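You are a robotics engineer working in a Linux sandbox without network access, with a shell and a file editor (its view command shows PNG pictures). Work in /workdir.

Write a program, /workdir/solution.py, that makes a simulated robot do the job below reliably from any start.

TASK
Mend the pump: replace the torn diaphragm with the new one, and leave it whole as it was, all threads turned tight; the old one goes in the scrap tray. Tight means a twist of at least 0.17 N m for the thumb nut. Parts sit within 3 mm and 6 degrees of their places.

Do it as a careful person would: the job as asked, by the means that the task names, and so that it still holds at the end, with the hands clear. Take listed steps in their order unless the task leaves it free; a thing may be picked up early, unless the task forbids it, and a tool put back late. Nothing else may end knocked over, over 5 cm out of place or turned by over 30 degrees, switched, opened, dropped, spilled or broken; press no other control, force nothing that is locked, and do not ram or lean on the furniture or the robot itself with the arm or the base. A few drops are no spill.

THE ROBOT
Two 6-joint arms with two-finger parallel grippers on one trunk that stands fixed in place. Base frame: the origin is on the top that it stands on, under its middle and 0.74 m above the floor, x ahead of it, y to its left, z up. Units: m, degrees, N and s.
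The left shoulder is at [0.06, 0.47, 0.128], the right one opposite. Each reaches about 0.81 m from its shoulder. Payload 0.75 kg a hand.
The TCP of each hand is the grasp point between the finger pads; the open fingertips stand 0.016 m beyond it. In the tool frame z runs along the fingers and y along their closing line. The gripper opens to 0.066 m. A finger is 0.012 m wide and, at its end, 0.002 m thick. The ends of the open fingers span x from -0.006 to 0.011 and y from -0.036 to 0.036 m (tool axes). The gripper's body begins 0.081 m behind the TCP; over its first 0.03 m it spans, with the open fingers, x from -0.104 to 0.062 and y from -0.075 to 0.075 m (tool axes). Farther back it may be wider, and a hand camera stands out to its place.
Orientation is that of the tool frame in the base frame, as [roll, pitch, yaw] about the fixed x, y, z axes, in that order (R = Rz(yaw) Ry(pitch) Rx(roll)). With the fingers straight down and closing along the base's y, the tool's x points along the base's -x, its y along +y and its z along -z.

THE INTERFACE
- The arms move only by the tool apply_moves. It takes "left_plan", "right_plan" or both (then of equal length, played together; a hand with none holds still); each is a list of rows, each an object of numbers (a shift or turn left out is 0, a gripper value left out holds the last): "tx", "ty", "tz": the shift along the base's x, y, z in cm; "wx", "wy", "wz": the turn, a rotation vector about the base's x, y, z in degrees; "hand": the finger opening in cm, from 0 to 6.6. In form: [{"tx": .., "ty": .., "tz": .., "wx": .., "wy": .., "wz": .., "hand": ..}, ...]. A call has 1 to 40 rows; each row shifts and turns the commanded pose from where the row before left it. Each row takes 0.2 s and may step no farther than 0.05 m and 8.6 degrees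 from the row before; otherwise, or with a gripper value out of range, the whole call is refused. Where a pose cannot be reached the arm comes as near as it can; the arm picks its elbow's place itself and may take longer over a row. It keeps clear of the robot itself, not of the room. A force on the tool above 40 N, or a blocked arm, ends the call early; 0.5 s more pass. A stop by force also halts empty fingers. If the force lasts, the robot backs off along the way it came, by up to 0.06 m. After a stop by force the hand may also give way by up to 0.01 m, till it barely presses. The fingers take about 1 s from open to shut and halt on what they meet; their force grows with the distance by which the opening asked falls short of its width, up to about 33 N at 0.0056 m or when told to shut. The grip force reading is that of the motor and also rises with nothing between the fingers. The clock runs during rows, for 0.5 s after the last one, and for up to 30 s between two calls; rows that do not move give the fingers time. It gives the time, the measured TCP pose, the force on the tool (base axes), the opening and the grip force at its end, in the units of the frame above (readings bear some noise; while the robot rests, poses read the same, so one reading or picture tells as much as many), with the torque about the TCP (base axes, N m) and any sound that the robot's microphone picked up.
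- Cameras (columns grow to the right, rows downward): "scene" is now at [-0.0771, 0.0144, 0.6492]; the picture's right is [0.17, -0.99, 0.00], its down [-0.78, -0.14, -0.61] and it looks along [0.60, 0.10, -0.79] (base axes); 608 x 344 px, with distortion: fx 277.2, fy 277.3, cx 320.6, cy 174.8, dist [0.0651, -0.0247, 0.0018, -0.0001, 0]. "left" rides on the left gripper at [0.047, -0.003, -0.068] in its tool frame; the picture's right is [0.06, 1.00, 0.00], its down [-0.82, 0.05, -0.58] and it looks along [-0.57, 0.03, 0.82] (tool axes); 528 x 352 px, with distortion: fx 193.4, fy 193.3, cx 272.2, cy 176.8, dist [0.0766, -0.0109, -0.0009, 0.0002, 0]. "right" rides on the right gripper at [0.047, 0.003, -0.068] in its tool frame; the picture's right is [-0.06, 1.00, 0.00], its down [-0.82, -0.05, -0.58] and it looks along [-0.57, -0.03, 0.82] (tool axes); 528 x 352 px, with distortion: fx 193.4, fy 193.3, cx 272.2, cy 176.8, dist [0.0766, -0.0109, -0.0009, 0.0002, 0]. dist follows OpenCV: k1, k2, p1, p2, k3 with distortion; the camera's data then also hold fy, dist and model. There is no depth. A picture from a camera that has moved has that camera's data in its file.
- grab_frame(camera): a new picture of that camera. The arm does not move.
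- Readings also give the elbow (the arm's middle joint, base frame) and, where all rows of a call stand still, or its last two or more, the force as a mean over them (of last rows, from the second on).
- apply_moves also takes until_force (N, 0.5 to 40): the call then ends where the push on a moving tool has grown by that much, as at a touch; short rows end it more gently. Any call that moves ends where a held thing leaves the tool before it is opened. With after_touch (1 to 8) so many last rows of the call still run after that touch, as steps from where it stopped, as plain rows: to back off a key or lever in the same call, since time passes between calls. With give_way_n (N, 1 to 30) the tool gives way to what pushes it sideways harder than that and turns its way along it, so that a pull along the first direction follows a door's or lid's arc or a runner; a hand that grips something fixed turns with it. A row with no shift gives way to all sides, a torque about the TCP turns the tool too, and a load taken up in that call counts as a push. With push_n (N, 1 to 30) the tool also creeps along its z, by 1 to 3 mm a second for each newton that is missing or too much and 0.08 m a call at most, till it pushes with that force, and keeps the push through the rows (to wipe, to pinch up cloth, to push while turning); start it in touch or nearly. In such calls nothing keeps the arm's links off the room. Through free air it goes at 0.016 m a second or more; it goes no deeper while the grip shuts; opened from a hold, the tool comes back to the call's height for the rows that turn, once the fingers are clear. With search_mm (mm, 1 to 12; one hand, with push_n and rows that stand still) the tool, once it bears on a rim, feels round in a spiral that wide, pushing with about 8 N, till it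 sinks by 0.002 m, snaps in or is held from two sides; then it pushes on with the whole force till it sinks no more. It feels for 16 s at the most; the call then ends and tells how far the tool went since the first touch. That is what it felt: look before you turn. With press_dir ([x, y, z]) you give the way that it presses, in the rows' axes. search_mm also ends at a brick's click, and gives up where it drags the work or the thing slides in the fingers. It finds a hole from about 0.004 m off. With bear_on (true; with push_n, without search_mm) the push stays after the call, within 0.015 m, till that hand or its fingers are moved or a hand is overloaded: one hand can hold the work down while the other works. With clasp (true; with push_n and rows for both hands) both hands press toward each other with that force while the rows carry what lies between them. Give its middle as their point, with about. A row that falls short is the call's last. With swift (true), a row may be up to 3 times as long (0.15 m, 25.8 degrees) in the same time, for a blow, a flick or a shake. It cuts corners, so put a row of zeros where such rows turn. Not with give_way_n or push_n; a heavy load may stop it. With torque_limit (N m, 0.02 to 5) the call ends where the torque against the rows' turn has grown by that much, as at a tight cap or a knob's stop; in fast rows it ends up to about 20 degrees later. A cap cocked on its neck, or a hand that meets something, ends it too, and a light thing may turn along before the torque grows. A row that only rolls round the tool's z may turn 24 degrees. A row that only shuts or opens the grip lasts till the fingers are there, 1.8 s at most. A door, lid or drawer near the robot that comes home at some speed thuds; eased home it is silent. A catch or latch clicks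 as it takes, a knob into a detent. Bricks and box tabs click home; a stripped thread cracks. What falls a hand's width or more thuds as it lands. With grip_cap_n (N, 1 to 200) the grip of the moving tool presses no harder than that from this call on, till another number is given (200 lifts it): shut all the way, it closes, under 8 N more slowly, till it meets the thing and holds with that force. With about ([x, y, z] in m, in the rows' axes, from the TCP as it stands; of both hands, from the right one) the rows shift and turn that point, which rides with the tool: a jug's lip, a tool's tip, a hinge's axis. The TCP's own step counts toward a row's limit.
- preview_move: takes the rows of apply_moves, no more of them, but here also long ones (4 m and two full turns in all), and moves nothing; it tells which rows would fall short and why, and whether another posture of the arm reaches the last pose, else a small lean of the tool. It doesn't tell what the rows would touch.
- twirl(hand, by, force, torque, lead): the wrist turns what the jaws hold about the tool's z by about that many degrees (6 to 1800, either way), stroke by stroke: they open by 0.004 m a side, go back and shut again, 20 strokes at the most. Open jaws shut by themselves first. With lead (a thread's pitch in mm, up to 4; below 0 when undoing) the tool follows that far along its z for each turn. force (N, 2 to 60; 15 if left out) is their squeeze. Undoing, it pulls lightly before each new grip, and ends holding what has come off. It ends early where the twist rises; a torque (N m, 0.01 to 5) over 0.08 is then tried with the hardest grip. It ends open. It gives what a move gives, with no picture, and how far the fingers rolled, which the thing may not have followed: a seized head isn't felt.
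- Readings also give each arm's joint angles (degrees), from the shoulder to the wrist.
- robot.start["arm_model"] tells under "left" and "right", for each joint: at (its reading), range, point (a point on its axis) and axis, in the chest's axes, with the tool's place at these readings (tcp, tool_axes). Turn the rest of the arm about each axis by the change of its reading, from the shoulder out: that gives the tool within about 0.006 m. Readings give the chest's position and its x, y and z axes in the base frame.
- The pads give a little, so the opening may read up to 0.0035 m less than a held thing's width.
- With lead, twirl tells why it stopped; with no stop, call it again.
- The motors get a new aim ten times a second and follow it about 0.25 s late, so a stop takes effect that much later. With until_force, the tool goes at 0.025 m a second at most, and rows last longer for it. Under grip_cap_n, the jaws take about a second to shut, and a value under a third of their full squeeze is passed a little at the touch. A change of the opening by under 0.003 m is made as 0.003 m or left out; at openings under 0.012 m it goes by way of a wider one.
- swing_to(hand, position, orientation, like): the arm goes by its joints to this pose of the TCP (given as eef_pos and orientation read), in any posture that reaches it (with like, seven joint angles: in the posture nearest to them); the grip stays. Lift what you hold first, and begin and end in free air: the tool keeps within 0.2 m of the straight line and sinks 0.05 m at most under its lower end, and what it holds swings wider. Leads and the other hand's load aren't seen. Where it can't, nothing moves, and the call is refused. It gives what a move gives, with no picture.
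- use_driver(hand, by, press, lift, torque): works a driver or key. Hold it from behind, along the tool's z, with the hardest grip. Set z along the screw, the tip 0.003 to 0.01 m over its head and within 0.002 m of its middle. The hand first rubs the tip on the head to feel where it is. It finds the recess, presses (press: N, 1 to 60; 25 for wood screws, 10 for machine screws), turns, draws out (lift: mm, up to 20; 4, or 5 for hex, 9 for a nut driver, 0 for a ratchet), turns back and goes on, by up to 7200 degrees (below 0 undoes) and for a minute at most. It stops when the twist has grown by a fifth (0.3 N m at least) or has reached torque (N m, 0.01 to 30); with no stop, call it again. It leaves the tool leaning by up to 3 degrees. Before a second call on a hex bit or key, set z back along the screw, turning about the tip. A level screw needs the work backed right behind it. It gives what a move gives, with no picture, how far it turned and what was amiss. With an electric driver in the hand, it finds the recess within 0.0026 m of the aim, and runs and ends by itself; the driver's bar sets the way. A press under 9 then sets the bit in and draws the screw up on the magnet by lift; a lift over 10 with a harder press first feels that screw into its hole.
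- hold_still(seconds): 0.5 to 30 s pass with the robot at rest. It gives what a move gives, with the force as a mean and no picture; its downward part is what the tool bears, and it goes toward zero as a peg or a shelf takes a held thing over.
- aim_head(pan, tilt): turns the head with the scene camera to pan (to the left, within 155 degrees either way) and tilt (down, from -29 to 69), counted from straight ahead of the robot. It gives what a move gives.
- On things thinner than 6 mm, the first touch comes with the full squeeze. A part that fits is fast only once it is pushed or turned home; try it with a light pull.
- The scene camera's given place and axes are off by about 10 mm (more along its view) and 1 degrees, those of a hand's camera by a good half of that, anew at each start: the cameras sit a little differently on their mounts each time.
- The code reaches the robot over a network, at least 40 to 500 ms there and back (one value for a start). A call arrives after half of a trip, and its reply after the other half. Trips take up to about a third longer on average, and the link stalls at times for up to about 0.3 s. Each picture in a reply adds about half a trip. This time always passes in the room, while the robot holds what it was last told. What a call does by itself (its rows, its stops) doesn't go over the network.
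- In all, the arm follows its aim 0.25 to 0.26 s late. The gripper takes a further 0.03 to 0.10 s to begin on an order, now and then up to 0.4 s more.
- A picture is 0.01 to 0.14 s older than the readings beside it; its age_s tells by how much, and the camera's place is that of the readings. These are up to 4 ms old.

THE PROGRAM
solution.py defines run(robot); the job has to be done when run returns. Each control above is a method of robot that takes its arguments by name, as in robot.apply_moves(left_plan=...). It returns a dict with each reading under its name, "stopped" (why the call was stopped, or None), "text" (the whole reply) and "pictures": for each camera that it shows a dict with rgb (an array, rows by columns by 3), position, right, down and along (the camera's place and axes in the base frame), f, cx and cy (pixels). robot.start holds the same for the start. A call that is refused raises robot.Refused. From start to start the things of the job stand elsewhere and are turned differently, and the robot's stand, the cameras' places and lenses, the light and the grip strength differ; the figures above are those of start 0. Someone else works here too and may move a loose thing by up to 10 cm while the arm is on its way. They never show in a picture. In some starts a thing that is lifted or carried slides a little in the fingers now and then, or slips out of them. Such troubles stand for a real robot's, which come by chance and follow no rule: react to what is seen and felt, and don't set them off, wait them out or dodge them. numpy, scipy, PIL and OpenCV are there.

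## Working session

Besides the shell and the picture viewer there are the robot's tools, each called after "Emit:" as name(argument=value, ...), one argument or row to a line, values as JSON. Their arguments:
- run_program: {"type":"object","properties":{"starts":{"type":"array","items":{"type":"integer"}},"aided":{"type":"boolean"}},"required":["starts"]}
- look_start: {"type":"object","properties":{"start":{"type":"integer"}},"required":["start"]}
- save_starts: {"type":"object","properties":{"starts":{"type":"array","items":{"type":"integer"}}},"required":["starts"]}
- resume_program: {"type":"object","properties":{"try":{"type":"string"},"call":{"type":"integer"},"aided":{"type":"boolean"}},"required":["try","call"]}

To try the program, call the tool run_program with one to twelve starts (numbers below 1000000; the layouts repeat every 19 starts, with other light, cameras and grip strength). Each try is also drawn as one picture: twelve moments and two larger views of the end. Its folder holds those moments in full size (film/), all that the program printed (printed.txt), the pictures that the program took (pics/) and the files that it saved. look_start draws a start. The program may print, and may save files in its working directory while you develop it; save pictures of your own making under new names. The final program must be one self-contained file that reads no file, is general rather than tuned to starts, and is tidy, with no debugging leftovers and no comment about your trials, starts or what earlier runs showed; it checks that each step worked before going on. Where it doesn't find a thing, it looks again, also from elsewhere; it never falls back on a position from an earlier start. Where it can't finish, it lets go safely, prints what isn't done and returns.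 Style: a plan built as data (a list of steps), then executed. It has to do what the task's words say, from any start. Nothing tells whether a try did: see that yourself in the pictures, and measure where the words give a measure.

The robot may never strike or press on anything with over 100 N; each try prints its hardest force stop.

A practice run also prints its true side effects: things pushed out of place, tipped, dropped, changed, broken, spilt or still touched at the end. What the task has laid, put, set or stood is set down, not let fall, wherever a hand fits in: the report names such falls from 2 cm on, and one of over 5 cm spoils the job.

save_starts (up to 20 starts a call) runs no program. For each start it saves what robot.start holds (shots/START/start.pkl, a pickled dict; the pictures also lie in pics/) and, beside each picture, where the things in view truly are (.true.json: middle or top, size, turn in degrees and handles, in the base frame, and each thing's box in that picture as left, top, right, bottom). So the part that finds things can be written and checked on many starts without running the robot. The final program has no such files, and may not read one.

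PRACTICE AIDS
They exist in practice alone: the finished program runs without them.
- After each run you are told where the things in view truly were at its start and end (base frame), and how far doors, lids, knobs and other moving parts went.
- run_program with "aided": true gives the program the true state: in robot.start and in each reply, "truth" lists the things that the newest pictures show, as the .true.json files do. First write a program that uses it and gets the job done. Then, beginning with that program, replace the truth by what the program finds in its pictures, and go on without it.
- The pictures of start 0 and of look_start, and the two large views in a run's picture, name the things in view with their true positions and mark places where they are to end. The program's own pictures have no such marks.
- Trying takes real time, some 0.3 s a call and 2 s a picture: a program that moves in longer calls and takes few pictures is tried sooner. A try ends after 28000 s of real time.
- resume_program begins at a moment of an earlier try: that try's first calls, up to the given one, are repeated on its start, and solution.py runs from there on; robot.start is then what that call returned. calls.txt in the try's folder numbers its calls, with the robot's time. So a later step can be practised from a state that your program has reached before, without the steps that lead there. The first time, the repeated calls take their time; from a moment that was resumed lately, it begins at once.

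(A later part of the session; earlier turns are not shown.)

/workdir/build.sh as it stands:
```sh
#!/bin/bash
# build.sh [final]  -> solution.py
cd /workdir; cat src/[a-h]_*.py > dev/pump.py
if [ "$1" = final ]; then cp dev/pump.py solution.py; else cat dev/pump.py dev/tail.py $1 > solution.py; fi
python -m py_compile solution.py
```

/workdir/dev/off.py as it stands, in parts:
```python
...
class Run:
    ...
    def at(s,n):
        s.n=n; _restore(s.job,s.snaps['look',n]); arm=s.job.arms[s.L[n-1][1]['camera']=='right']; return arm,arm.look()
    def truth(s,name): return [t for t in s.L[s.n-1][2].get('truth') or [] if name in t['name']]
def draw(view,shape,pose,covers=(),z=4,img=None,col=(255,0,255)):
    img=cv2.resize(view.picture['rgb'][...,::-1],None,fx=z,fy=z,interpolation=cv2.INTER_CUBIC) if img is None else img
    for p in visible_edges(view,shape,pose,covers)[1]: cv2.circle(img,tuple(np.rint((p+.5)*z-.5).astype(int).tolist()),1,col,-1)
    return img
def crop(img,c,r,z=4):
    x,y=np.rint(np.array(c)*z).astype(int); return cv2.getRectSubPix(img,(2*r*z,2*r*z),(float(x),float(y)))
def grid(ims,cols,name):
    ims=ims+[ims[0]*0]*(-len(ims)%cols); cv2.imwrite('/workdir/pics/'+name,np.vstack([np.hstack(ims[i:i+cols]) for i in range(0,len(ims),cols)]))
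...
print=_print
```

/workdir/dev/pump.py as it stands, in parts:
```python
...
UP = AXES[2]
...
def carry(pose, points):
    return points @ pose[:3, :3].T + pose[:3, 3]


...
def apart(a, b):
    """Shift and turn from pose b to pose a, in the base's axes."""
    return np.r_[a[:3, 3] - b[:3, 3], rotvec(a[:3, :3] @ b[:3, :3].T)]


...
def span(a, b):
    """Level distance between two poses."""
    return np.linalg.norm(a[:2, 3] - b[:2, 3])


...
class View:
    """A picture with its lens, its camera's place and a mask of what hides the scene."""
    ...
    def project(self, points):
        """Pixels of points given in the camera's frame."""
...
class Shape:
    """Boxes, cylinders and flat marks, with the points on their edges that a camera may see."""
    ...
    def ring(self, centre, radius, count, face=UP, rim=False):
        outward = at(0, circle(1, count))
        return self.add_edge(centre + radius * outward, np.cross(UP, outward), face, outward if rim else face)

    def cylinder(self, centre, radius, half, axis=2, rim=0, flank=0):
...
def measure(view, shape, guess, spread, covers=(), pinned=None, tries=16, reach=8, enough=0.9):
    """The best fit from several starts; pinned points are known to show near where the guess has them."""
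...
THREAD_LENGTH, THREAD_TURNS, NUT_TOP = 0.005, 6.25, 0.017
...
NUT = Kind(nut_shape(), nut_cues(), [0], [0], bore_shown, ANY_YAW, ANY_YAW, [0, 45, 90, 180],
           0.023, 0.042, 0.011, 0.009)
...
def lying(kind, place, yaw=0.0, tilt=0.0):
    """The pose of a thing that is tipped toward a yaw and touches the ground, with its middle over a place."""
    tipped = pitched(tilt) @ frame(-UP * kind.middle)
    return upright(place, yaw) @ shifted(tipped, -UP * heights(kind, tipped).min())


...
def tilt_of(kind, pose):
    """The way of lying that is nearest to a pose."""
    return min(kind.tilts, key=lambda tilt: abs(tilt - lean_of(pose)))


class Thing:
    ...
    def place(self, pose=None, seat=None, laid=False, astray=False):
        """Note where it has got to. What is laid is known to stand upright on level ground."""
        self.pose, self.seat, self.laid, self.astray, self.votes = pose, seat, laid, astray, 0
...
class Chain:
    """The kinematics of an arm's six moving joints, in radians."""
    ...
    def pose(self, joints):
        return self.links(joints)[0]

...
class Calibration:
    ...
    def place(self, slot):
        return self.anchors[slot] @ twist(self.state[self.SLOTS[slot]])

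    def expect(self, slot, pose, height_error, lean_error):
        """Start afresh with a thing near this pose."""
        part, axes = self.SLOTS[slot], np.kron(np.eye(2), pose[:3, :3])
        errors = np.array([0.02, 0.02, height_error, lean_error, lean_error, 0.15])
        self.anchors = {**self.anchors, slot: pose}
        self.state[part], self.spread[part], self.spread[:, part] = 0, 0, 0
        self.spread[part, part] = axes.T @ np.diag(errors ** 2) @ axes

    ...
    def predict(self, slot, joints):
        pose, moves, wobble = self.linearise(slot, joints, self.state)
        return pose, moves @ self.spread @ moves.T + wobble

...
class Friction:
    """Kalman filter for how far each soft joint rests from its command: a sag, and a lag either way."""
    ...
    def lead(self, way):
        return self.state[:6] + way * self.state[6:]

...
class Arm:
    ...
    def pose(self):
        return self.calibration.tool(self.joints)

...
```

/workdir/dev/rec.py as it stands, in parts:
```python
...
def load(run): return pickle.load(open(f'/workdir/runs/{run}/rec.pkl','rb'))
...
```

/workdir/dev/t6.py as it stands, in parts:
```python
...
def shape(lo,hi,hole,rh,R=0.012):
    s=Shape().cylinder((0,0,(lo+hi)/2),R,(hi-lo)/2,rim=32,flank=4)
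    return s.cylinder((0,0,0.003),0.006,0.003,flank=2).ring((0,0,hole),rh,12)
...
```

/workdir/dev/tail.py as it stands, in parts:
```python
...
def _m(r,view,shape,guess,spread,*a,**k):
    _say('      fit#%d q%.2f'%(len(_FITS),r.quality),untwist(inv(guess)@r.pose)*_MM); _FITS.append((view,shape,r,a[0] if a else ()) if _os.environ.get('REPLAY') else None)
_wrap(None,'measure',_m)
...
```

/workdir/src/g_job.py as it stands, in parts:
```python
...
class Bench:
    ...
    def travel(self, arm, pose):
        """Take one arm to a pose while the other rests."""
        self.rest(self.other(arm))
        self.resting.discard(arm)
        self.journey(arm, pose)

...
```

```bash
cd /workdir/dev; python - <<'P'
from off import *
R=Run('049_start2'); np.set_printoptions(precision=2)
prev=None
for n in R.looks[::1]:
    if n<640: continue
    s=R.snaps['look',n]['arms'][0]
    if R.L[n-1][1]['camera']=='left': print(n,np.degrees(s['fr']['state'][:6]),np.degrees(s['fr']['state'][6:]),'q',np.degrees(s['joints']).round(),'lead',np.degrees(s['command']-s['joints']) if s['command'] is not None else None)
print(R.L[831][2]['text'])
P
```

```text
643 [ 0.37 -0.99 -1.16 -0.11  0.47  0.29] [0.12 1.   0.57 0.11 0.24 0.08] q [77. 10. 85. -3. 87.  4.] lead [ 0.26 -0.94 -1.2  -0.31  0.62  0.18]
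647 [ 0.45 -0.37 -1.71 -0.21  0.72  0.38] [0.11 0.98 0.56 0.11 0.24 0.08] q [76.  0. 86. -2. 96.  2.] lead [ 0.35 -1.31 -1.2  -0.12  1.    0.33]
649 [ 0.32 -0.54 -2.02 -0.16  0.94  0.66] [0.11 0.97 0.55 0.11 0.24 0.08] q [80.  5. 87. -2. 91. 76.] lead [ 0.43  0.43 -1.47 -0.27  0.71  0.76]
651 [ 0.03 -0.64 -1.11  0.06  0.7   0.32] [0.12 0.96 0.47 0.11 0.24 0.08] q [ 78.  10.  83.  -3.  90. 145.] lead [-0.1   0.33 -1.57  0.18  0.46  0.37]
655 [ 0.23 -1.36 -1.05  0.12  0.53  0.1 ] [0.15 0.95 0.59 0.11 0.23 0.09] q [  71.   21.   85.   -2.   77. -137.] lead [ 0.4  -0.43 -0.45  0.    0.3   0.03]
659 [ 0.29 -0.12 -1.79 -0.29  0.77  0.28] [0.2  0.86 0.44 0.12 0.21 0.12] q [ 83.   0. 113.  -2.  69.  25.] lead [ 0.48  0.74 -1.35 -0.41  0.55  0.35]
663 [ 0.18 -0.69 -1.39  0.07  0.93  0.23] [0.15 0.84 0.53 0.14 0.22 0.06] q [ 86.  14.  95.  -2.  73. 119.] lead [ 0.37  0.14 -0.84 -0.07  0.7   0.22]
665 [ 0.22 -0.52 -1.57  0.25  1.06  0.4 ] [0.14 0.84 0.55 0.14 0.22 0.07] q [ 81.  21.  85.  -3.  77. 143.] lead [ 0.08  0.33 -2.12  0.11  1.29  0.49]
669 [ 0.52 -0.42 -1.18 -0.4   0.23  0.63] [0.14 0.95 0.58 0.12 0.24 0.09] q [ 73.  -6. 108.  -2.  80. -15.] lead [ 0.66  0.53 -0.55 -0.51 -0.05  0.74]
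682 [ 0.77 -1.57 -0.53 -0.46  0.66  0.89] [0.13 0.71 0.6  0.13 0.23 0.11] q [56. 17. 92. -2. 74. -2.] lead [ 0.91 -0.87  0.07 -0.33  0.43  0.77]
684 [ 0.16 -0.77 -1.09 -0.04  0.4   0.25] [0.17 0.57 0.59 0.11 0.23 0.11] q [ 54. -15. 130.  -3.  68.  -4.] lead [-0.04 -1.33 -0.51 -0.14  0.16  0.1 ]
686 [ 0.04 -0.53 -0.77  0.12  0.53 -0.23] [0.16 0.61 0.54 0.12 0.23 0.11] q [  76.  -14.  128.   -3.   68. -102.] lead [ 0.2   0.09 -1.3   0.24  0.3  -0.37]
688 [ 0.3  -0.44 -0.94 -0.29  0.26  0.58] [0.17 0.62 0.54 0.12 0.21 0.16] q [ 95.  -6. 108.  -2.  81. -23.] lead [ 0.48  0.18 -1.49 -0.18  0.47  0.81]
696 [ 0.33 -0.62 -1.39 -0.23  1.2   0.38] [0.13 0.45 0.55 0.11 0.18 0.16] q [44. 40. 53. -2. 89. 16.] lead [ 0.45 -0.25 -1.94 -0.12  1.03  0.52]
698 [ 0.31 -1.56 -1.01 -0.11  0.62  0.37] [0.13 0.67 0.65 0.11 0.18 0.16] q [ 28.   7. 106.  -2.  71.  -0.] lead [ 0.18 -2.24 -0.35 -0.21  0.43  0.21]
700 [ 0.77 -1.01 -0.68 -0.39  0.7   1.16] [0.13 0.65 0.66 0.1  0.19 0.15] q [ 16. -35. 143.  -2.  73. -12.] lead [ 0.66 -1.66 -0.02 -0.3   0.89  1.06]
702 [-0.11 -0.3  -0.86  0.39  0.28 -0.26] [0.07 0.84 0.7  0.07 0.19 0.16] q [  53.  -34.  122.   -3.   95. -154.] lead [-0.11  0.55 -1.56  0.34  0.45 -0.51]
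716 [-0.01 -0.25 -1.47 -0.24  0.86 -0.21] [0.07 0.85 0.71 0.06 0.14 0.15] q [77.  0. 86. -3. 96.  4.] lead [-0.05  0.6  -2.2  -0.28  0.72 -0.14]
718 [ 0.13 -0.19 -2.18 -0.28  1.1   0.33] [0.08 0.85 0.53 0.06 0.14 0.15] q [80.  5. 87. -2. 91. 76.] lead [ 0.22  0.66 -1.65 -0.22  0.96  0.51]
720 [-0.03 -0.38 -1.7   0.14  1.11  0.27] [0.09 0.84 0.44 0.06 0.14 0.15] q [ 78.  10.  83.  -3.  89. 144.] lead [-0.13  0.46 -2.13  0.11  0.96  0.41]
724 [-0.12 -0.55 -1.86  0.29  0.62  0.21] [0.09 0.83 0.47 0.06 0.16 0.16] q [  72.   21.   85.   -3.   77. -136.] lead [-0.03  0.28 -1.38  0.27  0.44  0.05]
729 [-0.05 -0.68 -1.87  0.09  1.02  0.07] [0.16 0.86 0.71 0.08 0.24 0.16] q [ 82.  21.  84.  -2.  77. 144.] lead [ 0.11  0.18 -1.15  0.01  0.75  0.2 ]
733 [ 0.41 -0.58 -2.19 -0.51  1.22  0.51] [0.19 0.89 0.75 0.1  0.24 0.16] q [ 73.  -6. 108.  -2.  80. -15.] lead [ 0.62  0.31 -1.48 -0.6   1.02  0.76]
746 [ 0.53 -0.78 -1.92 -0.33  1.34  0.75] [0.15 0.7  0.56 0.1  0.19 0.16] q [56. 17. 93. -3. 74. -2.] lead [ 0.66 -0.09 -1.37 -0.23  1.16  0.57]
748 [ 0.75 -0.72 -1.12 -0.23  0.48  1.05] [0.13 0.69 0.57 0.1  0.19 0.16] q [ 53. -15. 128.  -2.  69.  -5.] lead [ 0.62 -1.42 -0.54 -0.13  0.27  0.91]
750 [ 0.07 -0.75 -1.92 -0.01  1.18  0.14] [0.09 0.69 0.55 0.1  0.19 0.16] q [  76.  -14.  129.   -3.   67. -101.] lead [ 0.13 -0.07 -1.38  0.09  1.   -0.09]
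752 [ 0.24 -0.94 -1.18 -0.39  0.9   0.48] [0.09 0.68 0.4  0.1  0.17 0.16] q [ 95.  -6. 107.  -2.  81. -23.] lead [ 0.34 -0.26 -1.57 -0.3   1.06  0.68]
760 [ 0.41  0.39 -3.71 -0.28  2.33  0.28] [0.07 0.56 0.47 0.09 0.08 0.16] q [44. 39. 55. -2. 88. 16.] lead [ 0.41  0.96 -4.19 -0.2   2.28  0.4 ]
762 [ 0.63 -1.2  -3.71 -0.16  0.75  0.74] [0.07 0.93 0.47 0.08 0.08 0.11] q [ 27.   8. 104.  -3.  72.  -1.] lead [ 0.59 -2.14 -0.73 -0.24  0.64  0.66]
764 [ 0.61 -1.2  -2.25 -0.17  0.83  1.03] [0.08 0.93 0.67 0.08 0.09 0.11] q [ 16. -37. 142.  -2.  73. -12.] lead [ 0.53 -0.03 -1.57 -0.09  0.92  0.94]
766 [ 0.11 -0.42 -1.41 -0.17  0.38  0.02] [0.07 1.04 0.47 0.08 0.09 0.11] q [  53.  -34.  121.   -3.   95. -155.] lead [ 0.12  0.63 -1.88  0.24  0.45 -0.16]
780 [ 0.45 -0.75 -1.21 -0.15  0.58  0.32] [0.07 1.02 0.47 0.08 0.14 0.15] q [76.  1. 85. -2. 97.  3.] lead [ 0.49  0.27 -1.67 -0.29  0.43  0.43]
782 [ 0.25 -0.3  -2.06  0.01  1.26  0.25] [0.07 1.05 0.25 0.08 0.14 0.15] q [80.  4. 87. -2. 91. 77.] lead [ 0.32  0.75 -1.82 -0.07  1.14  0.4 ]
784 [-0.25 -0.57 -2.08  0.22  1.16  0.03] [0.13 1.03 0.25 0.09 0.14 0.15] q [ 78.  10.  84.  -3.  89. 144.] lead [-0.39  0.46 -2.34  0.32  1.02  0.17]
788 [-0.1  -0.4  -2.16  0.22  0.75 -0.16] [0.11 1.03 0.23 0.09 0.07 0.16] q [  72.   20.   86.   -2.   77. -136.] lead [ 0.    0.63 -2.05  0.14  0.68 -0.32]
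793 [ 0.05 -0.46 -2.88  0.39  1.82 -0.11] [0.1  1.14 0.35 0.06 0.11 0.14] q [ 81.  21.  84.  -2.  77. 144.] lead [ 0.16  0.68 -2.53  0.33  1.71 -0.25]
797 [ 0.29 -0.42 -1.81 -0.57  0.98  0.29] [0.2  0.98 0.28 0.09 0.08 0.16] q [ 72.  -4. 119.  -2.  68. -16.] lead [ 0.52  0.56 -1.54 -0.66  0.91  0.51]
800 [ 0.05 -0.69 -1.98  0.22  0.99 -0.34] [0.22 0.88 0.29 0.12 0.07 0.16] q [  62.    9.   92.   -3.   83. -115.] lead [-0.17  0.19 -2.27  0.1   0.92 -0.55]
802 [ 0.06 -0.32 -1.81 -0.53  0.89  0.06] [0.22 0.81 0.31 0.1  0.08 0.16] q [ 73.  -6. 108.  -2.  80. -15.] lead [ 0.28 -1.13 -1.5  -0.45  0.81  0.28]
815 [ 0.88 -0.5  -1.94 -0.37  1.26  0.97] [0.11 0.59 0.33 0.09 0.08 0.16] q [56. 17. 92. -2. 74. -2.] lead [ 0.98  0.09 -1.61 -0.29  1.18  0.78]
817 [ 0.37 -0.54 -1.8  -0.28  1.16  0.33] [0.15 0.6  0.33 0.08 0.08 0.16] q [ 53. -14. 129.  -2.  68.  -4.] lead [ 0.21 -1.15 -1.47 -0.36  1.08  0.12]
819 [-0.01 -0.71 -1.41 -0.1   0.96 -0.15] [0.12 0.57 0.27 0.09 0.08 0.16] q [  76.  -13.  128.   -3.   68. -102.] lead [ 0.1  -0.15 -1.68 -0.    0.87 -0.35]
821 [ 0.15 -0.02 -1.99 -0.46  0.93  0.12] [0.12 0.61 0.28 0.09 0.08 0.16] q [ 95.  -7. 109.  -2.  80. -23.] lead [ 0.27  0.59 -2.28 -0.38  1.01  0.32]
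829 [ 0.44  0.44 -4.16 -0.34  2.64 -0.12] [0.07 0.62 0.34 0.08 0.07 0.15] q [44. 39. 55. -2. 89. 17.] lead [ 0.46  1.06 -4.52 -0.26  2.65 -0.02]
831 [ 0.53 -0.89 -4.16 -0.25  1.3   0.61] [0.07 0.93 0.34 0.07 0.08 0.07] q [ 28.   7. 104.  -2.  72.  -1.] lead [ 0.47 -1.83 -1.27 -0.32  1.2   0.58]
836 [ 0.2  -1.07 -4.16  0.04 -0.37  0.05] [0.07 0.54 0.34 0.06 0.08 0.05] q [77.  2. 80. -3. 98.  4.] lead [ 0.11 -0.53  0.36  0.11 -0.32 -0.11]
time_s: 1551.0
left_eef_pos: [0.2219, 0.4324, 0.1256]
left_orientation: [177.8, 0.7, 151.7]
left_force: [3.3, -1.3, -0.1]
left_mean force: [2.78, -1.45, 0.4]
left_torque: [0.01, -0.1, -0.05]
left_finger_gap: 0.0422
left_gripper_force: 0.0
left_joint angles: [15.5, -35.7, 0.0, 141.4, -2.1, 73.2, -12.2]
left_elbow: [-0.0621, 0.5039, 0.406]
right_eef_pos: [0.301, -0.4658, 0.3347]
right_orientation: [179.1, -0.5, -179.9]
right_force: [1.4, 0.4, -1.1]
right_mean force: [1.55, 0.18, 0.1]
right_torque: [0.02, -0.06, 0.01]
right_finger_gap: 0.066
right_gripper_force: 0.0
right_joint angles: [0.2, -18.5, 0.0, 88.5, 1.0, 110.6, 0.4]
right_elbow: [0.0211, -0.4701, 0.431]
left joints allow a turn about the tool's z of: [160.0, -180.0]
chest position: [-0.0001, 0.0001, 0.1281]
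chest axes: [[1.0, 0.0, 0.0], [0.0, 1.0, 0.0], [0.0, 0.0, 1.0]]
head pan, tilt: [-90.0, 65.9]
```

```bash
cd /workdir/dev; python - <<'P'
from off import *
import off
R=Run('049_start1'); ims=[]
for n in (113,115,117,119,123,133,144,158):
    arm,v=R.at(n); J=R.job; t=J.nuts[0]
    P=lying(NUT,(0.359,0.2235,0),0,180); arm.calibration.expect('loose',P,0.005,0.08)
    f=measure(v,NUT.shape,*arm.calibration.predict('loose',arm.joints),tries=48)
    c=v.project(carry(f.pose,UP*0.009))
    a=crop(draw(v,NUT.shape,f.pose,z=6),c,32,6); b=crop(cv2.resize(v.picture['rgb'][...,::-1],None,fx=6,fy=6,interpolation=cv2.INTER_CUBIC),c,32,6)
    cv2.putText(a,'%d q%.2f'%(n,f.quality),(5,20),0,0.7,(255,255,255),2); ims+=[a,b]
grid(ims,4,'a.png')
P
```

```text
(no output)
```

View /workdir/pics/a.png

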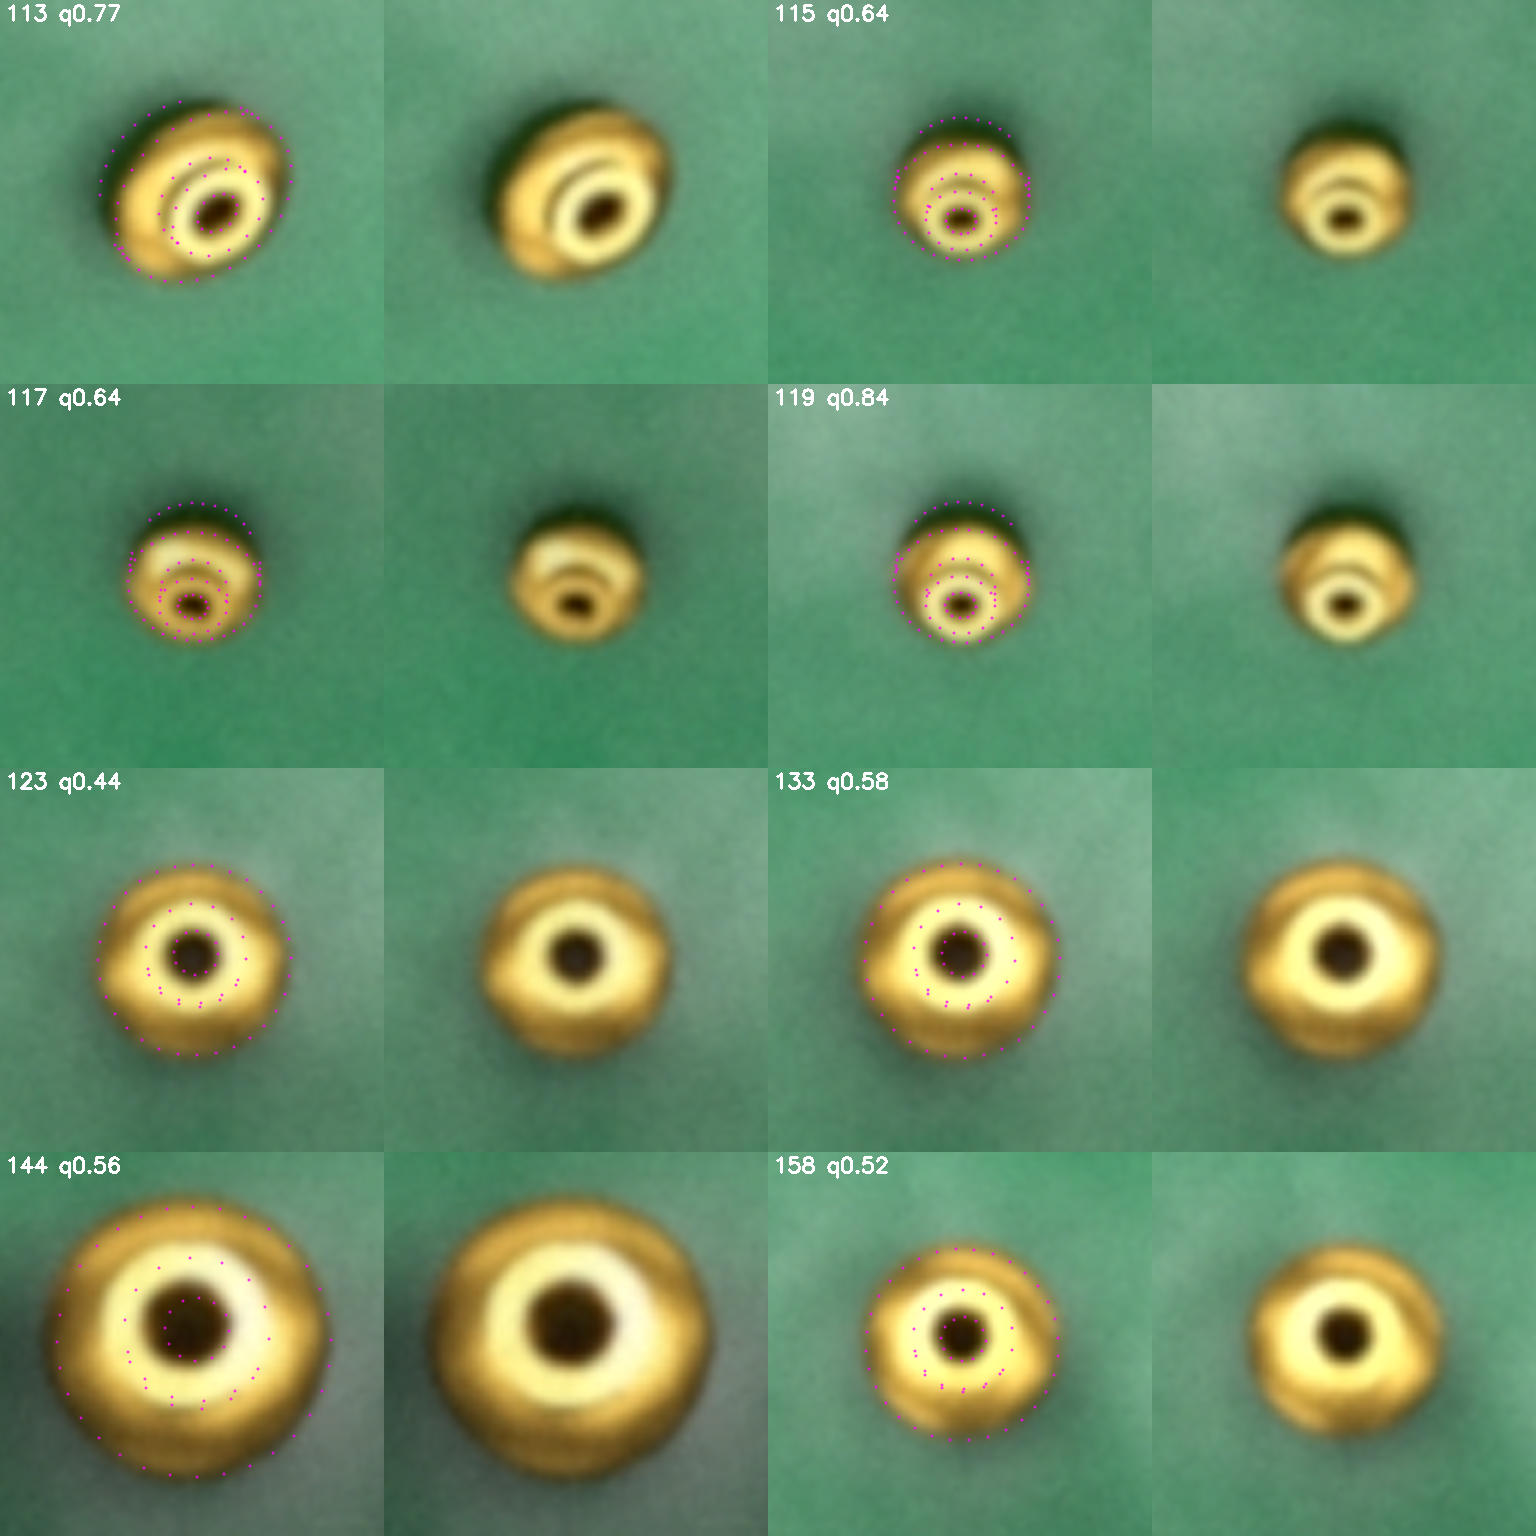

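```bash
cd /workdir/dev; cat > t56.py <<'P'
from off import *
import sys,glob
import matplotlib; matplotlib.use('Agg')
P
cat > t56.py <<'P'
from off import *
import sys,glob
np.set_printoptions(precision=1)
for name in sys.argv[1:]:
    R=Run(name); side=R.snaps['look',R.looks[-1]]['fitter']; i=int(side=='right'); ch=Chain(R.start,side)
    sw=[n+1 for n,(a,k,r) in enumerate(R.L) if a=='swing_to' and k['hand']==side]
    rows=[]
    for n in R.looks:
        s=R.snaps['look',n]['arms'][i]
        if R.L[n-1][1]['camera']==side and s['command'] is not None:
            q=s['joints']; rows.append(np.r_[n,apart(ch.pose(s['command']-s['way']*Friction.LAG),ch.pose(q))*np.r_[[1e3]*3,[57.3]*3]])
    rows=np.array(rows); print(name,side,'swings',sw)
    for part in np.array_split(rows,10): print('   ',int(part[0,0]),np.median(part[:,1:],0))
P
python t56.py 049_start2 049_start231 047_start412 047_start415
```

```text
049_start2 left swings [11, 833, 838]
    22 [ 0.4 -1.3 11.1 -1.4 -0.4  0. ]
    184 [ 3.  -2.2 13.  -1.4 -1.2  0.2]
    245 [ 2.4 -2.6 12.5 -1.4 -1.1  0.3]
    338 [ 1.2 -2.  10.9 -1.4 -0.6  0.4]
    403 [ 3.3 -3.3 12.6 -1.3 -1.   0.3]
    471 [ 3.3 -3.7 13.7 -1.3 -1.   0.2]
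    557 [ 1.3 -3.7 14.8 -1.4 -0.9  0.2]
    628 [-0.4 -3.5 12.3 -1.2 -0.5  0.1]
    698 [ 1.1 -3.8 12.5 -1.1 -0.5  0.2]
    766 [ 1.4 -4.7 12.1 -1.1 -0.6 -0. ]
049_start231 left swings [11, 296, 517]
    22 [ 0.3 -1.   8.3 -1.3 -0.4 -0. ]
    163 [ 1.  -2.   3.8 -0.5 -0.5 -0.1]
    275 [ 1.9 -1.5  4.7 -0.4 -0.9  0. ]
    373 [ 0.3 -2.5  5.3 -1.1 -0.3  0. ]
    458 [-0.4 -2.3  4.8 -1.2  0.2  0. ]
    556 [-0.4 -1.9  7.7 -1.3 -0.2  0.1]
    641 [-1.5 -1.  10.4 -1.4 -0.3  0.3]
    859 [-2.6 -1.4  9.1 -1.4 -0.6  0.4]
    949 [-2.7 -1.4  4.3 -1.  -0.3  0.3]
    1029 [-3.3 -2.5  2.4 -0.9  0.3  0. ]
047_start412 left swings [11, 275, 546, 643]
    22 [-0.6  0.1  8.8 -1.4 -0.2  0.1]
    112 [-0.7  0.1  9.6 -1.3 -0.1 -0.3]
    216 [-1.3  0.4 11.1 -1.5 -0.2 -0.2]
    272 [ 0.1 -0.3 10.8 -1.5 -0.2 -0.1]
    317 [ 0.2 -2.7 12.8 -1.6 -0.4  0.1]
    392 [ 0.3 -2.7 13.1 -1.3 -1.3  0. ]
    430 [-0.1 -3.4 12.3 -1.4 -0.7  0. ]
    475 [-1.2 -2.  13.5 -1.6 -0.2 -0.1]
    555 [ 0.8 -1.8  8.5 -1.4 -0.1 -0. ]
    587 [-0.2  0.   8.2 -1.4 -0.3 -0.1]
047_start415 right swings [13, 585, 704]
    22 [ 0.1 -0.2  8.8  1.3 -0.2  0.1]
    44 [ 0.9 -0.1  6.   1.2 -0.1 -0.1]
    230 [ 1.   0.3  8.9  1.3 -0.2  0.1]
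    269 [ 2.2  1.8  8.9  1.5 -0.6  0.1]
    363 [ 2.1  0.1  7.6  1.2 -0.2  0.1]
    399 [ 4.6  0.   8.   0.9 -1.1  0.2]
    441 [ 3.   0.2  7.4  1.4 -0.2  0.2]
    495 [ 3.5  0.   8.   1.3 -0.2  0.1]
    591 [ 1.   1.2  6.4  0.7 -0.7 -0.1]
    630 [ 0.5 -0.   9.6  1.5 -0.1  0. ]
```

```bash
cd /workdir; python - <<'P'
import sys; sys.path.insert(0,'dev'); from ed import sub
sub('e','''            miss = lead[joint] - moves @ self.state
            if (abs(travel[joint]) > np.radians(0.08) or miss * way[joint] > 0) and abs(miss) < np.radians(2):
''','''            miss = np.clip(lead[joint] - moves @ self.state, *np.radians([-1.5, 1.5]))
            if abs(travel[joint]) > np.radians(0.08) or miss * way[joint] > 0:
''')
P
./build.sh; cd dev; cat > t57.py <<'P'
from off import *
import off,glob
D=[]
for d in sorted(glob.glob('/workdir/runs/049_*')):
    R=Run(os.path.basename(d))
    for n in R.looks:
        R.n=n; tr=R.truth('nut'); s=R.snaps['look',n]
        for k in (0,1):
            P=s['things'][k]['pose']
            if P is None or s['things'][k]['astray']: continue
            t=[x for x in tr if np.linalg.norm(np.array(x['centre'])[:2]-P[:2,3])<0.025]
            if not t: continue
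            cls=min((0,45,90,180),key=lambda c:abs(c-t[0]['tilt']))
            if cls!=tilt_of(NUT,P) or cls==0 and n%4: continue
            arm,v=R.at(n)
            if arm.load or span(arm.pose,P)>0.08: continue
            try: f=measure(v,NUT.shape,*arm.calibration.predict('loose',arm.joints),tries=12)
            except Exception: continue
            if f.quality>0.4 and span(v.place@f.pose,P)<0.02: D.append((cls,v.picture,v.mask,f.pose,f.quality,arm.pose[2,3]))
pickle.dump(D,open('t57.pkl','wb'))
for c in (0,45,90,180):
    q=np.array([d[4] for d in D if d[0]==c]); print(c,len(q),np.round(np.percentile(q,[5,25,50])*100))
P
python t57.py
```

```text
0 102 [80. 85. 92.]
45 49 [71. 86. 90.]
90 166 [53. 72. 77.]
180 53 [55. 64. 78.]
```

```bash
cd /workdir/dev; cat > t58.py <<'P'
from off import *
import off
D=pickle.load(open('t57.pkl','rb'))
def mk(hub=0.006,bore=0.00265,under=0.012,uz=0.0058,root=True,topbore=0.00265):
    s=Shape().cylinder((0,0,0.0109),0.012,0.0051,flank=4).cylinder((0,0,0.003),hub,0.003,rim=14*root,flank=2)
    if not root: s.ring(UP*0,hub,14,-UP,True)
    s.ring(UP*uz,under,32,-UP,True).ring(UP*NUT_TOP,0.0112,32,UP,True)
    return s.ring(UP*NUT_TOP,topbore,12).ring(UP*0,bore,12,-UP)
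V=[]
for c,p,m,P,q,z in D:
    v=View(p); v.mask=m; V.append((c,v,P))
S=np.diag(np.square([.002,.002,.002,.05,.05,.05]))
for kw in ({},dict(bore=.003),dict(bore=.0033),dict(hub=.0064),dict(hub=.0064,bore=.003),dict(hub=.0068,bore=.003),dict(hub=.0064,bore=.003,root=False),dict(hub=.006,bore=.003,root=False),dict(hub=.0064,bore=.003,topbore=.003)):
    sh=mk(**kw); out={}
    for c,v,P in V: out.setdefault(c,[]).append(measure(v,sh,P,S,tries=4,reach=4).quality)
    off._OUT.clear(); off._FITS.clear()
    print(kw,{c:np.round(np.percentile(out[c],[5,25,50])*100).astype(int).tolist() for c in sorted(out)})
P
python t58.py
```

```text
{} {0: [81, 86, 92], 45: [74, 87, 90], 90: [56, 72, 77], 180: [55, 64, 77]}
{'bore': 0.003} {0: [81, 86, 92], 45: [74, 87, 90], 90: [55, 73, 77], 180: [56, 70, 78]}
{'bore': 0.0033} {0: [81, 86, 92], 45: [74, 87, 90], 90: [55, 73, 78], 180: [57, 68, 79]}
{'hub': 0.0064} {0: [81, 86, 92], 45: [75, 86, 91], 90: [54, 73, 79], 180: [58, 67, 78]}
{'hub': 0.0064, 'bore': 0.003} {0: [81, 86, 92], 45: [75, 86, 91], 90: [54, 74, 79], 180: [63, 74, 80]}
{'hub': 0.0068, 'bore': 0.003} {0: [81, 86, 92], 45: [74, 86, 90], 90: [53, 72, 78], 180: [61, 71, 80]}
{'hub': 0.0064, 'bore': 0.003, 'root': False} {0: [81, 86, 92], 45: [75, 86, 91], 90: [57, 78, 82], 180: [63, 71, 82]}
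{'hub': 0.006, 'bore': 0.003, 'root': False} {0: [81, 86, 92], 45: [74, 87, 90], 90: [55, 76, 81], 180: [56, 63, 78]}
{'hub': 0.0064, 'bore': 0.003, 'topbore': 0.003} {0: [74, 81, 87], 45: [75, 85, 91], 90: [54, 74, 79], 180: [63, 74, 80]}
```

```bash
cd /workdir; python - <<'P'
import sys; sys.path.insert(0,'dev'); from ed import sub
sub('d','''    shape.cylinder((0, 0, 0.003), 0.006, 0.003, rim=14, flank=2)
''','''    shape.cylinder((0, 0, 0.003), 0.0064, 0.003, flank=2).ring(UP * 0, 0.0064, 14, -UP, True)
''')
sub('d',".ring(UP * 0, 0.00265, 12, -UP)",".ring(UP * 0, 0.003, 12, -UP)")
P
grep -n "rim=\|rim " src/*.py; ./build.sh; cd runs; awk '$1>=304 && $1<=468' 049_start3/trace.txt | grep -v "search\|settle" | cut -c1-150 | head -130
```

```text
src/c_edges.py:33:    def ring(self, centre, radius, count, face=UP, rim=False):
src/c_edges.py:35:        return self.add_edge(centre + radius * outward, np.cross(UP, outward), face, outward if rim else face)
src/c_edges.py:37:    def cylinder(self, centre, radius, half, axis=2, rim=0, flank=0):
src/c_edges.py:42:        for face in (UP, -UP) if rim else ():
 304 !! DROP stud [([144.0, 59.0, 149.0], 90), ([131.0, 20.0, 146.0], 0)]
 304 STEP back
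 304 > recover
 306 > fetch first nut left
 306 > find first nut [138.2  71.1 157.1] y-75.0 l0.1
 306     route left [array([128.,  79., 250.])]
 308       fit#52 q0.81 [-0.5  0.  -0.3 -0.   0.1  0. ]
 308       fit#53 q0.43 [-0.  -0.1 -0.   0.2  0.  -0. ]
 308     seated first nut False None
 308       fit#54 q0.61 [ -3.3  -0.6  10.   -9.  -60.4   0.2]
 308     askew first nut False
 308     route left [array([104.,  55., 220.])]
 310       fit#55 q0.82 [-0.1 -0.2 -0.2 -0.   0.  -0. ]
 310       fit#56 q0.54 [-0.1  0.3  4.  -0.2 -0.  -0. ]
 310     seated first nut True [-18.5 -18.5 143. ]
 310 > undo first nut
 310     route left [array([133.,  74., 210.]), array([133.,  74., 194.])]
 314       fit#57 q0.70 [-0.1 -0.3 -0.  -0.  -0.   0. ]
 319     lower [ 0.8 -1.2  9.4 -0.4 -0.4  0. ] F[ 0.5  0.9 14.9]
 319 !! back: the fingers stopped short on the way down
 319 > recover
 321 > fetch first nut left
 321 > undo first nut
 321     route left [array([133.,  74., 194.])]
 324       fit#58 q0.69 [ 0.   0.   0.1  0.  -0.   0. ]
 331     lower [ 0.1  0.7 -1.   0.2  0.  -0. ] F[ 0.4 -1.3  2.3]
 334 > shut_on left first nut
 336 !! back: the fingers missed the first nut
 336 > recover
 338 > fetch first nut left
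 338 > find first nut [136.1  72.3 142.4] y-134.9 l0.1
 338     route left [array([128.,  79., 250.])]
 340       fit#59 q0.81 [-0.2 -0.1 -0.2 -0.   0.   0. ]
 340       fit#60 q0.45 [-0.1  0.1 -0.3 -0.  -0.1  0. ]
 340     seated first nut False None
 340       fit#61 q0.55 [  0.4   2.2   6.3 -34.    4.3   0.2]
 340     askew first nut False
 340     route left [array([104.,  55., 220.])]
 342       fit#62 q0.79 [-0.4 -0.2 -0.1 -0.   0.   0. ]
 342       fit#63 q0.48 [ 0.3  0.3  0.2 -0.2  0.2  0. ]
 342     seated first nut False None
 342       fit#64 q0.61 [ -0.8  -0.1   1.2   7.9 -18.3  -0. ]
 342     askew first nut False
 342     route left [array([124.,  32., 200.])]
 344       fit#65 q0.85 [ 0.4 -0.5 -0.3 -0.1 -0.  -0. ]
 344       fit#66 q0.27 [ 0.1 -0.  -2.5 -0.   0.1  0. ]
 344     seated first nut False None
 344       fit#67 q0.39 [ -0.9   1.2   1.6 -16.6 -14.3  -0.3]
 344     askew first nut False
 344 > sight left first nut
 344     route left [array([122.,  32., 210.]), array([133., 131., 210.]), array([133., 131., 110.])]
 348     route left [array([ 44.,  76., 170.])]
 350       lie [145.1  53.6 138. ] y0.0 l0.0
 350       fit#68 q0.61 [-2.   0.2  2.3 -1.9 -2.6 -0. ]
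 350     track first nut [143.4  53.9 140. ] y0.0 l2.6 [0.13]
 350     route left [array([126., 177., 220.]), array([141., 113., 110.])]
 353     route left [array([137., 180., 220.]), array([170.,  57., 220.])]
 356       lie [148.9  55.  142.4] y180.0 l45.0
 356       fit#69 q0.48 [-0.  -0.5 -1.4  5.1  3.2  0. ]
 356     track first nut None None
 356     confirm first nut False
 356     route left [array([163.,  76., 220.])]
 358       lie [146.6  45.6 150. ] y120.0 l90.0
 358       fit#70 q0.77 [ 1.2 -1.2  0.4 -8.8  0.5  0. ]
 358     track first nut [133.5  57.8 149. ] y157.2 l90.4 [0.0]
 358     route left [array([104., 109., 210.]), array([104., 109., 110.])]
 361       lie [142.2  46.3 150. ] y90.0 l90.0
 361       fit#71 q0.62 [ 3.5 -4.9 -8.5  4.4  2.4 -0. ]
 361     track first nut [147.2  37.9 146.5] y-93.3 l91.6 [0.75]
 361     route left [array([103., 109., 210.]), array([ 87., -16., 170.])]
 364       lie [134.6  56.3 150. ] y-30.0 l90.0
 364       fit#72 q0.71 [ 0.9 -0.6 -0.7 -0.9  1.2 -0. ]
 364     track first nut [133.6  55.8 149.3] y150.6 l91.0 [0.0]
 364     confirm first nut True
 364 > take_up first nut left
 364 > sight left first nut
 364     route left [array([104., 107., 210.]), array([104., 107., 140.]), array([104., 107., 110.])]
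 368       lie [134.7  61.2 142.4] y-30.0 l45.0
 368       fit#73 q0.65 [  0.6  -4.8  -4.4 -12.9   2.4  -0.1]
 368     track first nut [146.4  41.5 149.1] y-79.6 l91.7 [0.15]
 368     route left [array([102., 106., 140.]), array([102., 106., 210.]), array([100., -33., 170.])]
 372       lie [134.7  57.9 150. ] y-30.0 l90.0
 372       fit#74 q0.70 [ -3.8 -14.5  -0.9  -8.   -2.3   0. ]
 372     track first nut [127.5  47.1 153. ] y-23.2 l88.0 [0.0]
 372     confirm first nut True
 372 > sight right first nut
 372     route left [array([ 92.,  87., 330.]), array([296., 468., 335.])]
 374     route right [array([ 93., -38., 330.]), array([104.,  98., 108.])]
 377     route right [array([ 91., -59., 330.]), array([133., -40., 169.])]
 380       lie [121.6  59.6 150. ] y-15.0 l90.0
 380       fit#75 q0.79 [ 4.8  7.2 -2.9 -7.5  2.6 -0. ]
 380     track first nut [121.1  66.4 146. ] y171.3 l92.6 [0.0]
 380     route right [array([ 75.,  52., 210.]), array([ 77.,  97., 108.])]
 383       lie [279.5  48.9   4.4] y180.0 l45.0
 383       fit#76 q0.30 [ 3.3 -6.1  2.3 -1.4  1.   0.8]
 383     track first nut None None
 383       lie [248.3  64.7   4.4] y45.0 l45.0
 383       fit#77 q0.65 [-1.4  9.3 -3.   9.   1.  -5. ]
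 383     track first nut [239.7  69.    3.6] y38.7 l46.0 [0.0]
 383     route right [array([ 76.,  53., 210.]), array([ 55., -51., 260.]), array([ 55., -51., 219.])]
 387       lie [124.9  58.6 150. ] y-30.0 l90.0
 387       fit#78 q0.79 [ 1.3  2.  -0.7 -2.1  0.1 -0. ]
 387     track first nut [124.8  59.8 149.4] y151.5 l90.0 [0.0]
 387     confirm first nut True
 387 > sight left first nut
 387     route right [array([ 304., -476.,  335.])]
 388     route left [array([ 96., 112., 140.]), array([ 96., 112., 110.])]
 391     route left [array([ 96., 113., 210.]), array([ 97.,  49., 220.])]
 394       lie [133.9  58.2 150. ] y-30.0 l90.0
 394       fit#79 q0.70 [ -0.   -2.   -0.7 -10.8   0.4  -0. ]
 394     track first nut [132.1  56.8 150. ] y158.9 l90.4 [0.0]
 394     route left [array([103., 108., 210.]), array([103., 108., 140.]), array([103., 108., 110.])]
 398     route left [array([102., 110., 210.]), array([156.,  75., 220.])]
 401       lie [134.   59.6 150. ] y-30.0 l90.0
 401       fit#80 q0.88 [ 2.2 -2.7 -0.4 -9.  -0.1  0. ]
 401     track first nut [132.3  57.6 148.3] y157.5 l90.0 [0.0]
 401     confirm first nut True
 401     route left [array([134., 105., 330.]), array([144.,  56., 205.])]
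 405       fit#81 q0.82 [-0.9  0.1  0.  -0.5  0.4  0. ]
 405     track first nut [132.5  57.7 149.1] y157.7 l90.4 [1.0]
 414     lower [ 1.2 -1.4 15.  -1.   0.6 -0.2] F[ 3.6  0.5 16.4]
 414 !! back: the fingers stopped short on the way down
 414 > recover
 416 > fetch first nut left
 416 > take_up first nut left
 416 > sight left first nut
 416     route left [array([104., 110., 330.]), array([104., 109., 210.]), array([104., 109., 110.])]
 420     route left [array([104., 109., 140.]), array([104., 109., 210.]), array([ 87., -16., 170.])]
 424       lie [133.8  56.3 150. ] y-30.0 l90.0
 424       fit#82 q0.68 [  1.1   0.7  -1.4 -10.9   0.8  -0. ]
```

```bash
cd /workdir/runs; awk '$1>=550 && $1<=664' 049_start231/trace.txt | grep -v "search\|settle\|route" | cut -c1-130 | head -100
```

```text
 550 !! DROP stud [([128.0, 104.0, 23.0], 90), ([131.0, 20.0, 146.0], 0)]
 550 STEP back
 550 > recover
 552 > fetch first nut left
 552 > find first nut [138.4  73.7 154.9] y-75.0 l0.2
 554       fit#125 q0.88 [-0.2  0.1 -0.2 -0.   0.   0. ]
 554       fit#126 q0.31 [ 0.1 -0.6 -1.9  0.4 -0.  -0. ]
 554     seated first nut False None
 554       fit#127 q0.43 [ -2.4   0.1   4.2 -14.5 -36.6   0. ]
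 554     askew first nut False
 556       fit#128 q0.84 [ 0.1 -0.1 -0.2 -0.   0.  -0. ]
 556       fit#129 q0.33 [-0.  -0.1 -0.1  0.1  0.   0. ]
 556     seated first nut False None
 556       fit#130 q0.57 [ -1.7  -2.3   4.4  23.8 -25.1   1.1]
 556     askew first nut False
 558       fit#131 q0.88 [-0.  -0.1 -0.  -0.   0.  -0. ]
 558       fit#132 q0.11 [ 0.   0.1 -1.3 -0.1  0.  -0. ]
 558     seated first nut False None
 558       fit#133 q0.23 [ -0.3   1.7   1.9 -23.  -12.2   0.1]
 558     askew first nut False
 558 > sight left first nut
 561       lie [141.5 105.3  24. ] y180.0 l90.0
 561       fit#134 q0.90 [0.9 1.  0.1 0.3 1.2 0. ]
 561     track first nut [141.4 104.4  23.3] y-0.3 l91.0 [0.0]
 563       lie [128.4 113.5  24. ] y-75.0 l90.0
 563       fit#135 q0.86 [ 1.3  1.1 -0.3  3.6  1.   0. ]
 563     track first nut [141.5 103.5  23.2] y-2.8 l91.0 [0.63]
 563     confirm first nut True
 563 > take_up first nut left
 563 > sight left first nut
 565       lie [141.4 104.5  24. ] y180.0 l90.0
 565       fit#136 q0.88 [ 0.8  0.6  0.2  1.1 -0.1  0. ]
 565     track first nut [141.2 104.   23.4] y179.2 l89.9 [0.0]
 567       lie [128.4 113.5  24. ] y-75.0 l90.0
 567       fit#137 q0.87 [ 1.4  1.5 -0.1  6.5 -1.6  0. ]
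 567     track first nut [141.3 103.1  23.4] y175.1 l89.0 [0.55]
 567     confirm first nut True
 567 > sight right first nut
 571       lie [125.8 119.9  24. ] y-60.0 l90.0
 571       fit#138 q0.71 [ -0.8  -4.5  -1.4 -15.7   0.4  -0.1]
 571     track first nut [124.9 117.9  24.2] y131.4 l90.2 [0.0]
 574     confirm first nut False
 576 > sight left first nut
 579       lie [141.4 104.5  24. ] y180.0 l90.0
 579       fit#139 q0.95 [ 0.4 -0.1  0.1  0.5 -0.1  0. ]
 579     track first nut [141.3 104.7  23.7] y179.6 l89.9 [0.0]
 581       lie [128.4 113.5  24. ] y-75.0 l90.0
 581       fit#140 q0.86 [ 1.2  0.8  0.6  2.7  1.1 -0. ]
 581     track first nut [141.5 103.7  23.3] y-2.1 l91.0 [0.64]
 581     confirm first nut True
 581 > sight right first nut
 585       lie [129.6 118.4  24. ] y-60.0 l90.0
 585       fit#141 q0.68 [ 2.7  0.3 -1.4 -2.3  0.  -0.1]
 585     track first nut [129.2 119.1  23.5] y121.9 l90.1 [0.0]
 588     confirm first nut False
 590 !! back: no hand can get at the first nut
 590 > recover
 591 > fetch first nut left
 591 > find first nut [141.5 103.7  23.3] y-2.1 l91.0
 591 > sight left first nut
 594       lie [141.4 104.5  24. ] y180.0 l90.0
 594       fit#142 q0.89 [0.6 0.5 0.1 0.9 0.1 0. ]
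 594     track first nut [141.3 104.1  23.6] y-0.7 l90.1 [0.0]
 596       lie [129.2 113.5  24. ] y-75.0 l90.0
 596       fit#143 q0.68 [ 0.2  4.9 -0.4 22.6 -0.4 -0. ]
 596     track first nut [130.5 116.   23.8] y-77.4 l89.6 [0.0]
 596     confirm first nut True
 596 > take_up first nut left
 596 > sight left first nut
 598       lie [141.4 104.6  24. ] y180.0 l90.0
 598       fit#144 q0.93 [ 0.5  0.1 -0.6 -0.9  2.  -0. ]
 598     track first nut [141.9 104.6  23.7] y0.7 l91.7 [0.0]
 600       lie [129.2 113.5  24. ] y-75.0 l90.0
 600       fit#145 q0.89 [ 0.5  1.4  0.8  3.9 -0.4 -0. ]
 600     track first nut [141.4 103.1  23.8] y177.0 l89.8 [0.51]
 600     confirm first nut True
 600 > sight right first nut
 604       lie [131.9 119.1  24. ] y-60.0 l90.0
 604       fit#146 q0.76 [ -0.4  -5.9  -1.8 -13.4   0.3  -0.1]
 604     track first nut [128.1 117.4  24.2] y129.9 l90.2 [0.0]
 607     confirm first nut False
 609 > sight left first nut
 612       lie [141.4 104.5  24. ] y180.0 l90.0
 612       fit#147 q0.95 [ 0.8 -0.1 -0.2  0.4 -1.1 -0. ]
 612     track first nut [141.6 104.6  23.4] y179.7 l89.0 [0.0]
 614       lie [129.3 113.5  24. ] y-75.0 l90.0
 614       fit#148 q0.68 [ 0.7 -2.2  0.3 -9.4  2.  -0. ]
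 614     track first nut [124.7 111.8  23.7] y127.2 l91.2 [0.08]
 614     confirm first nut True
 618       fit#149 q0.46 [2.7 1.2 0.4 0.2 1.1 0. ]
 618     track first nut None None
 618       lie [128.3  98.9  24. ] y45.0 l90.0
 618       fit#150 q0.95 [-0.3 -0.4  0.8  1.5  0.5  0. ]
 618     track first nut [141.5 104.6  24.2] y-1.2 l90.5 [1.0]
 618 !! back: the first nut does not lie as it did
 618 > recover
 619 > fetch first nut left
 619 > take_up first nut left
 619 > sight left first nut
 621       lie [141.4 104.5  24. ] y180.0 l90.0
```

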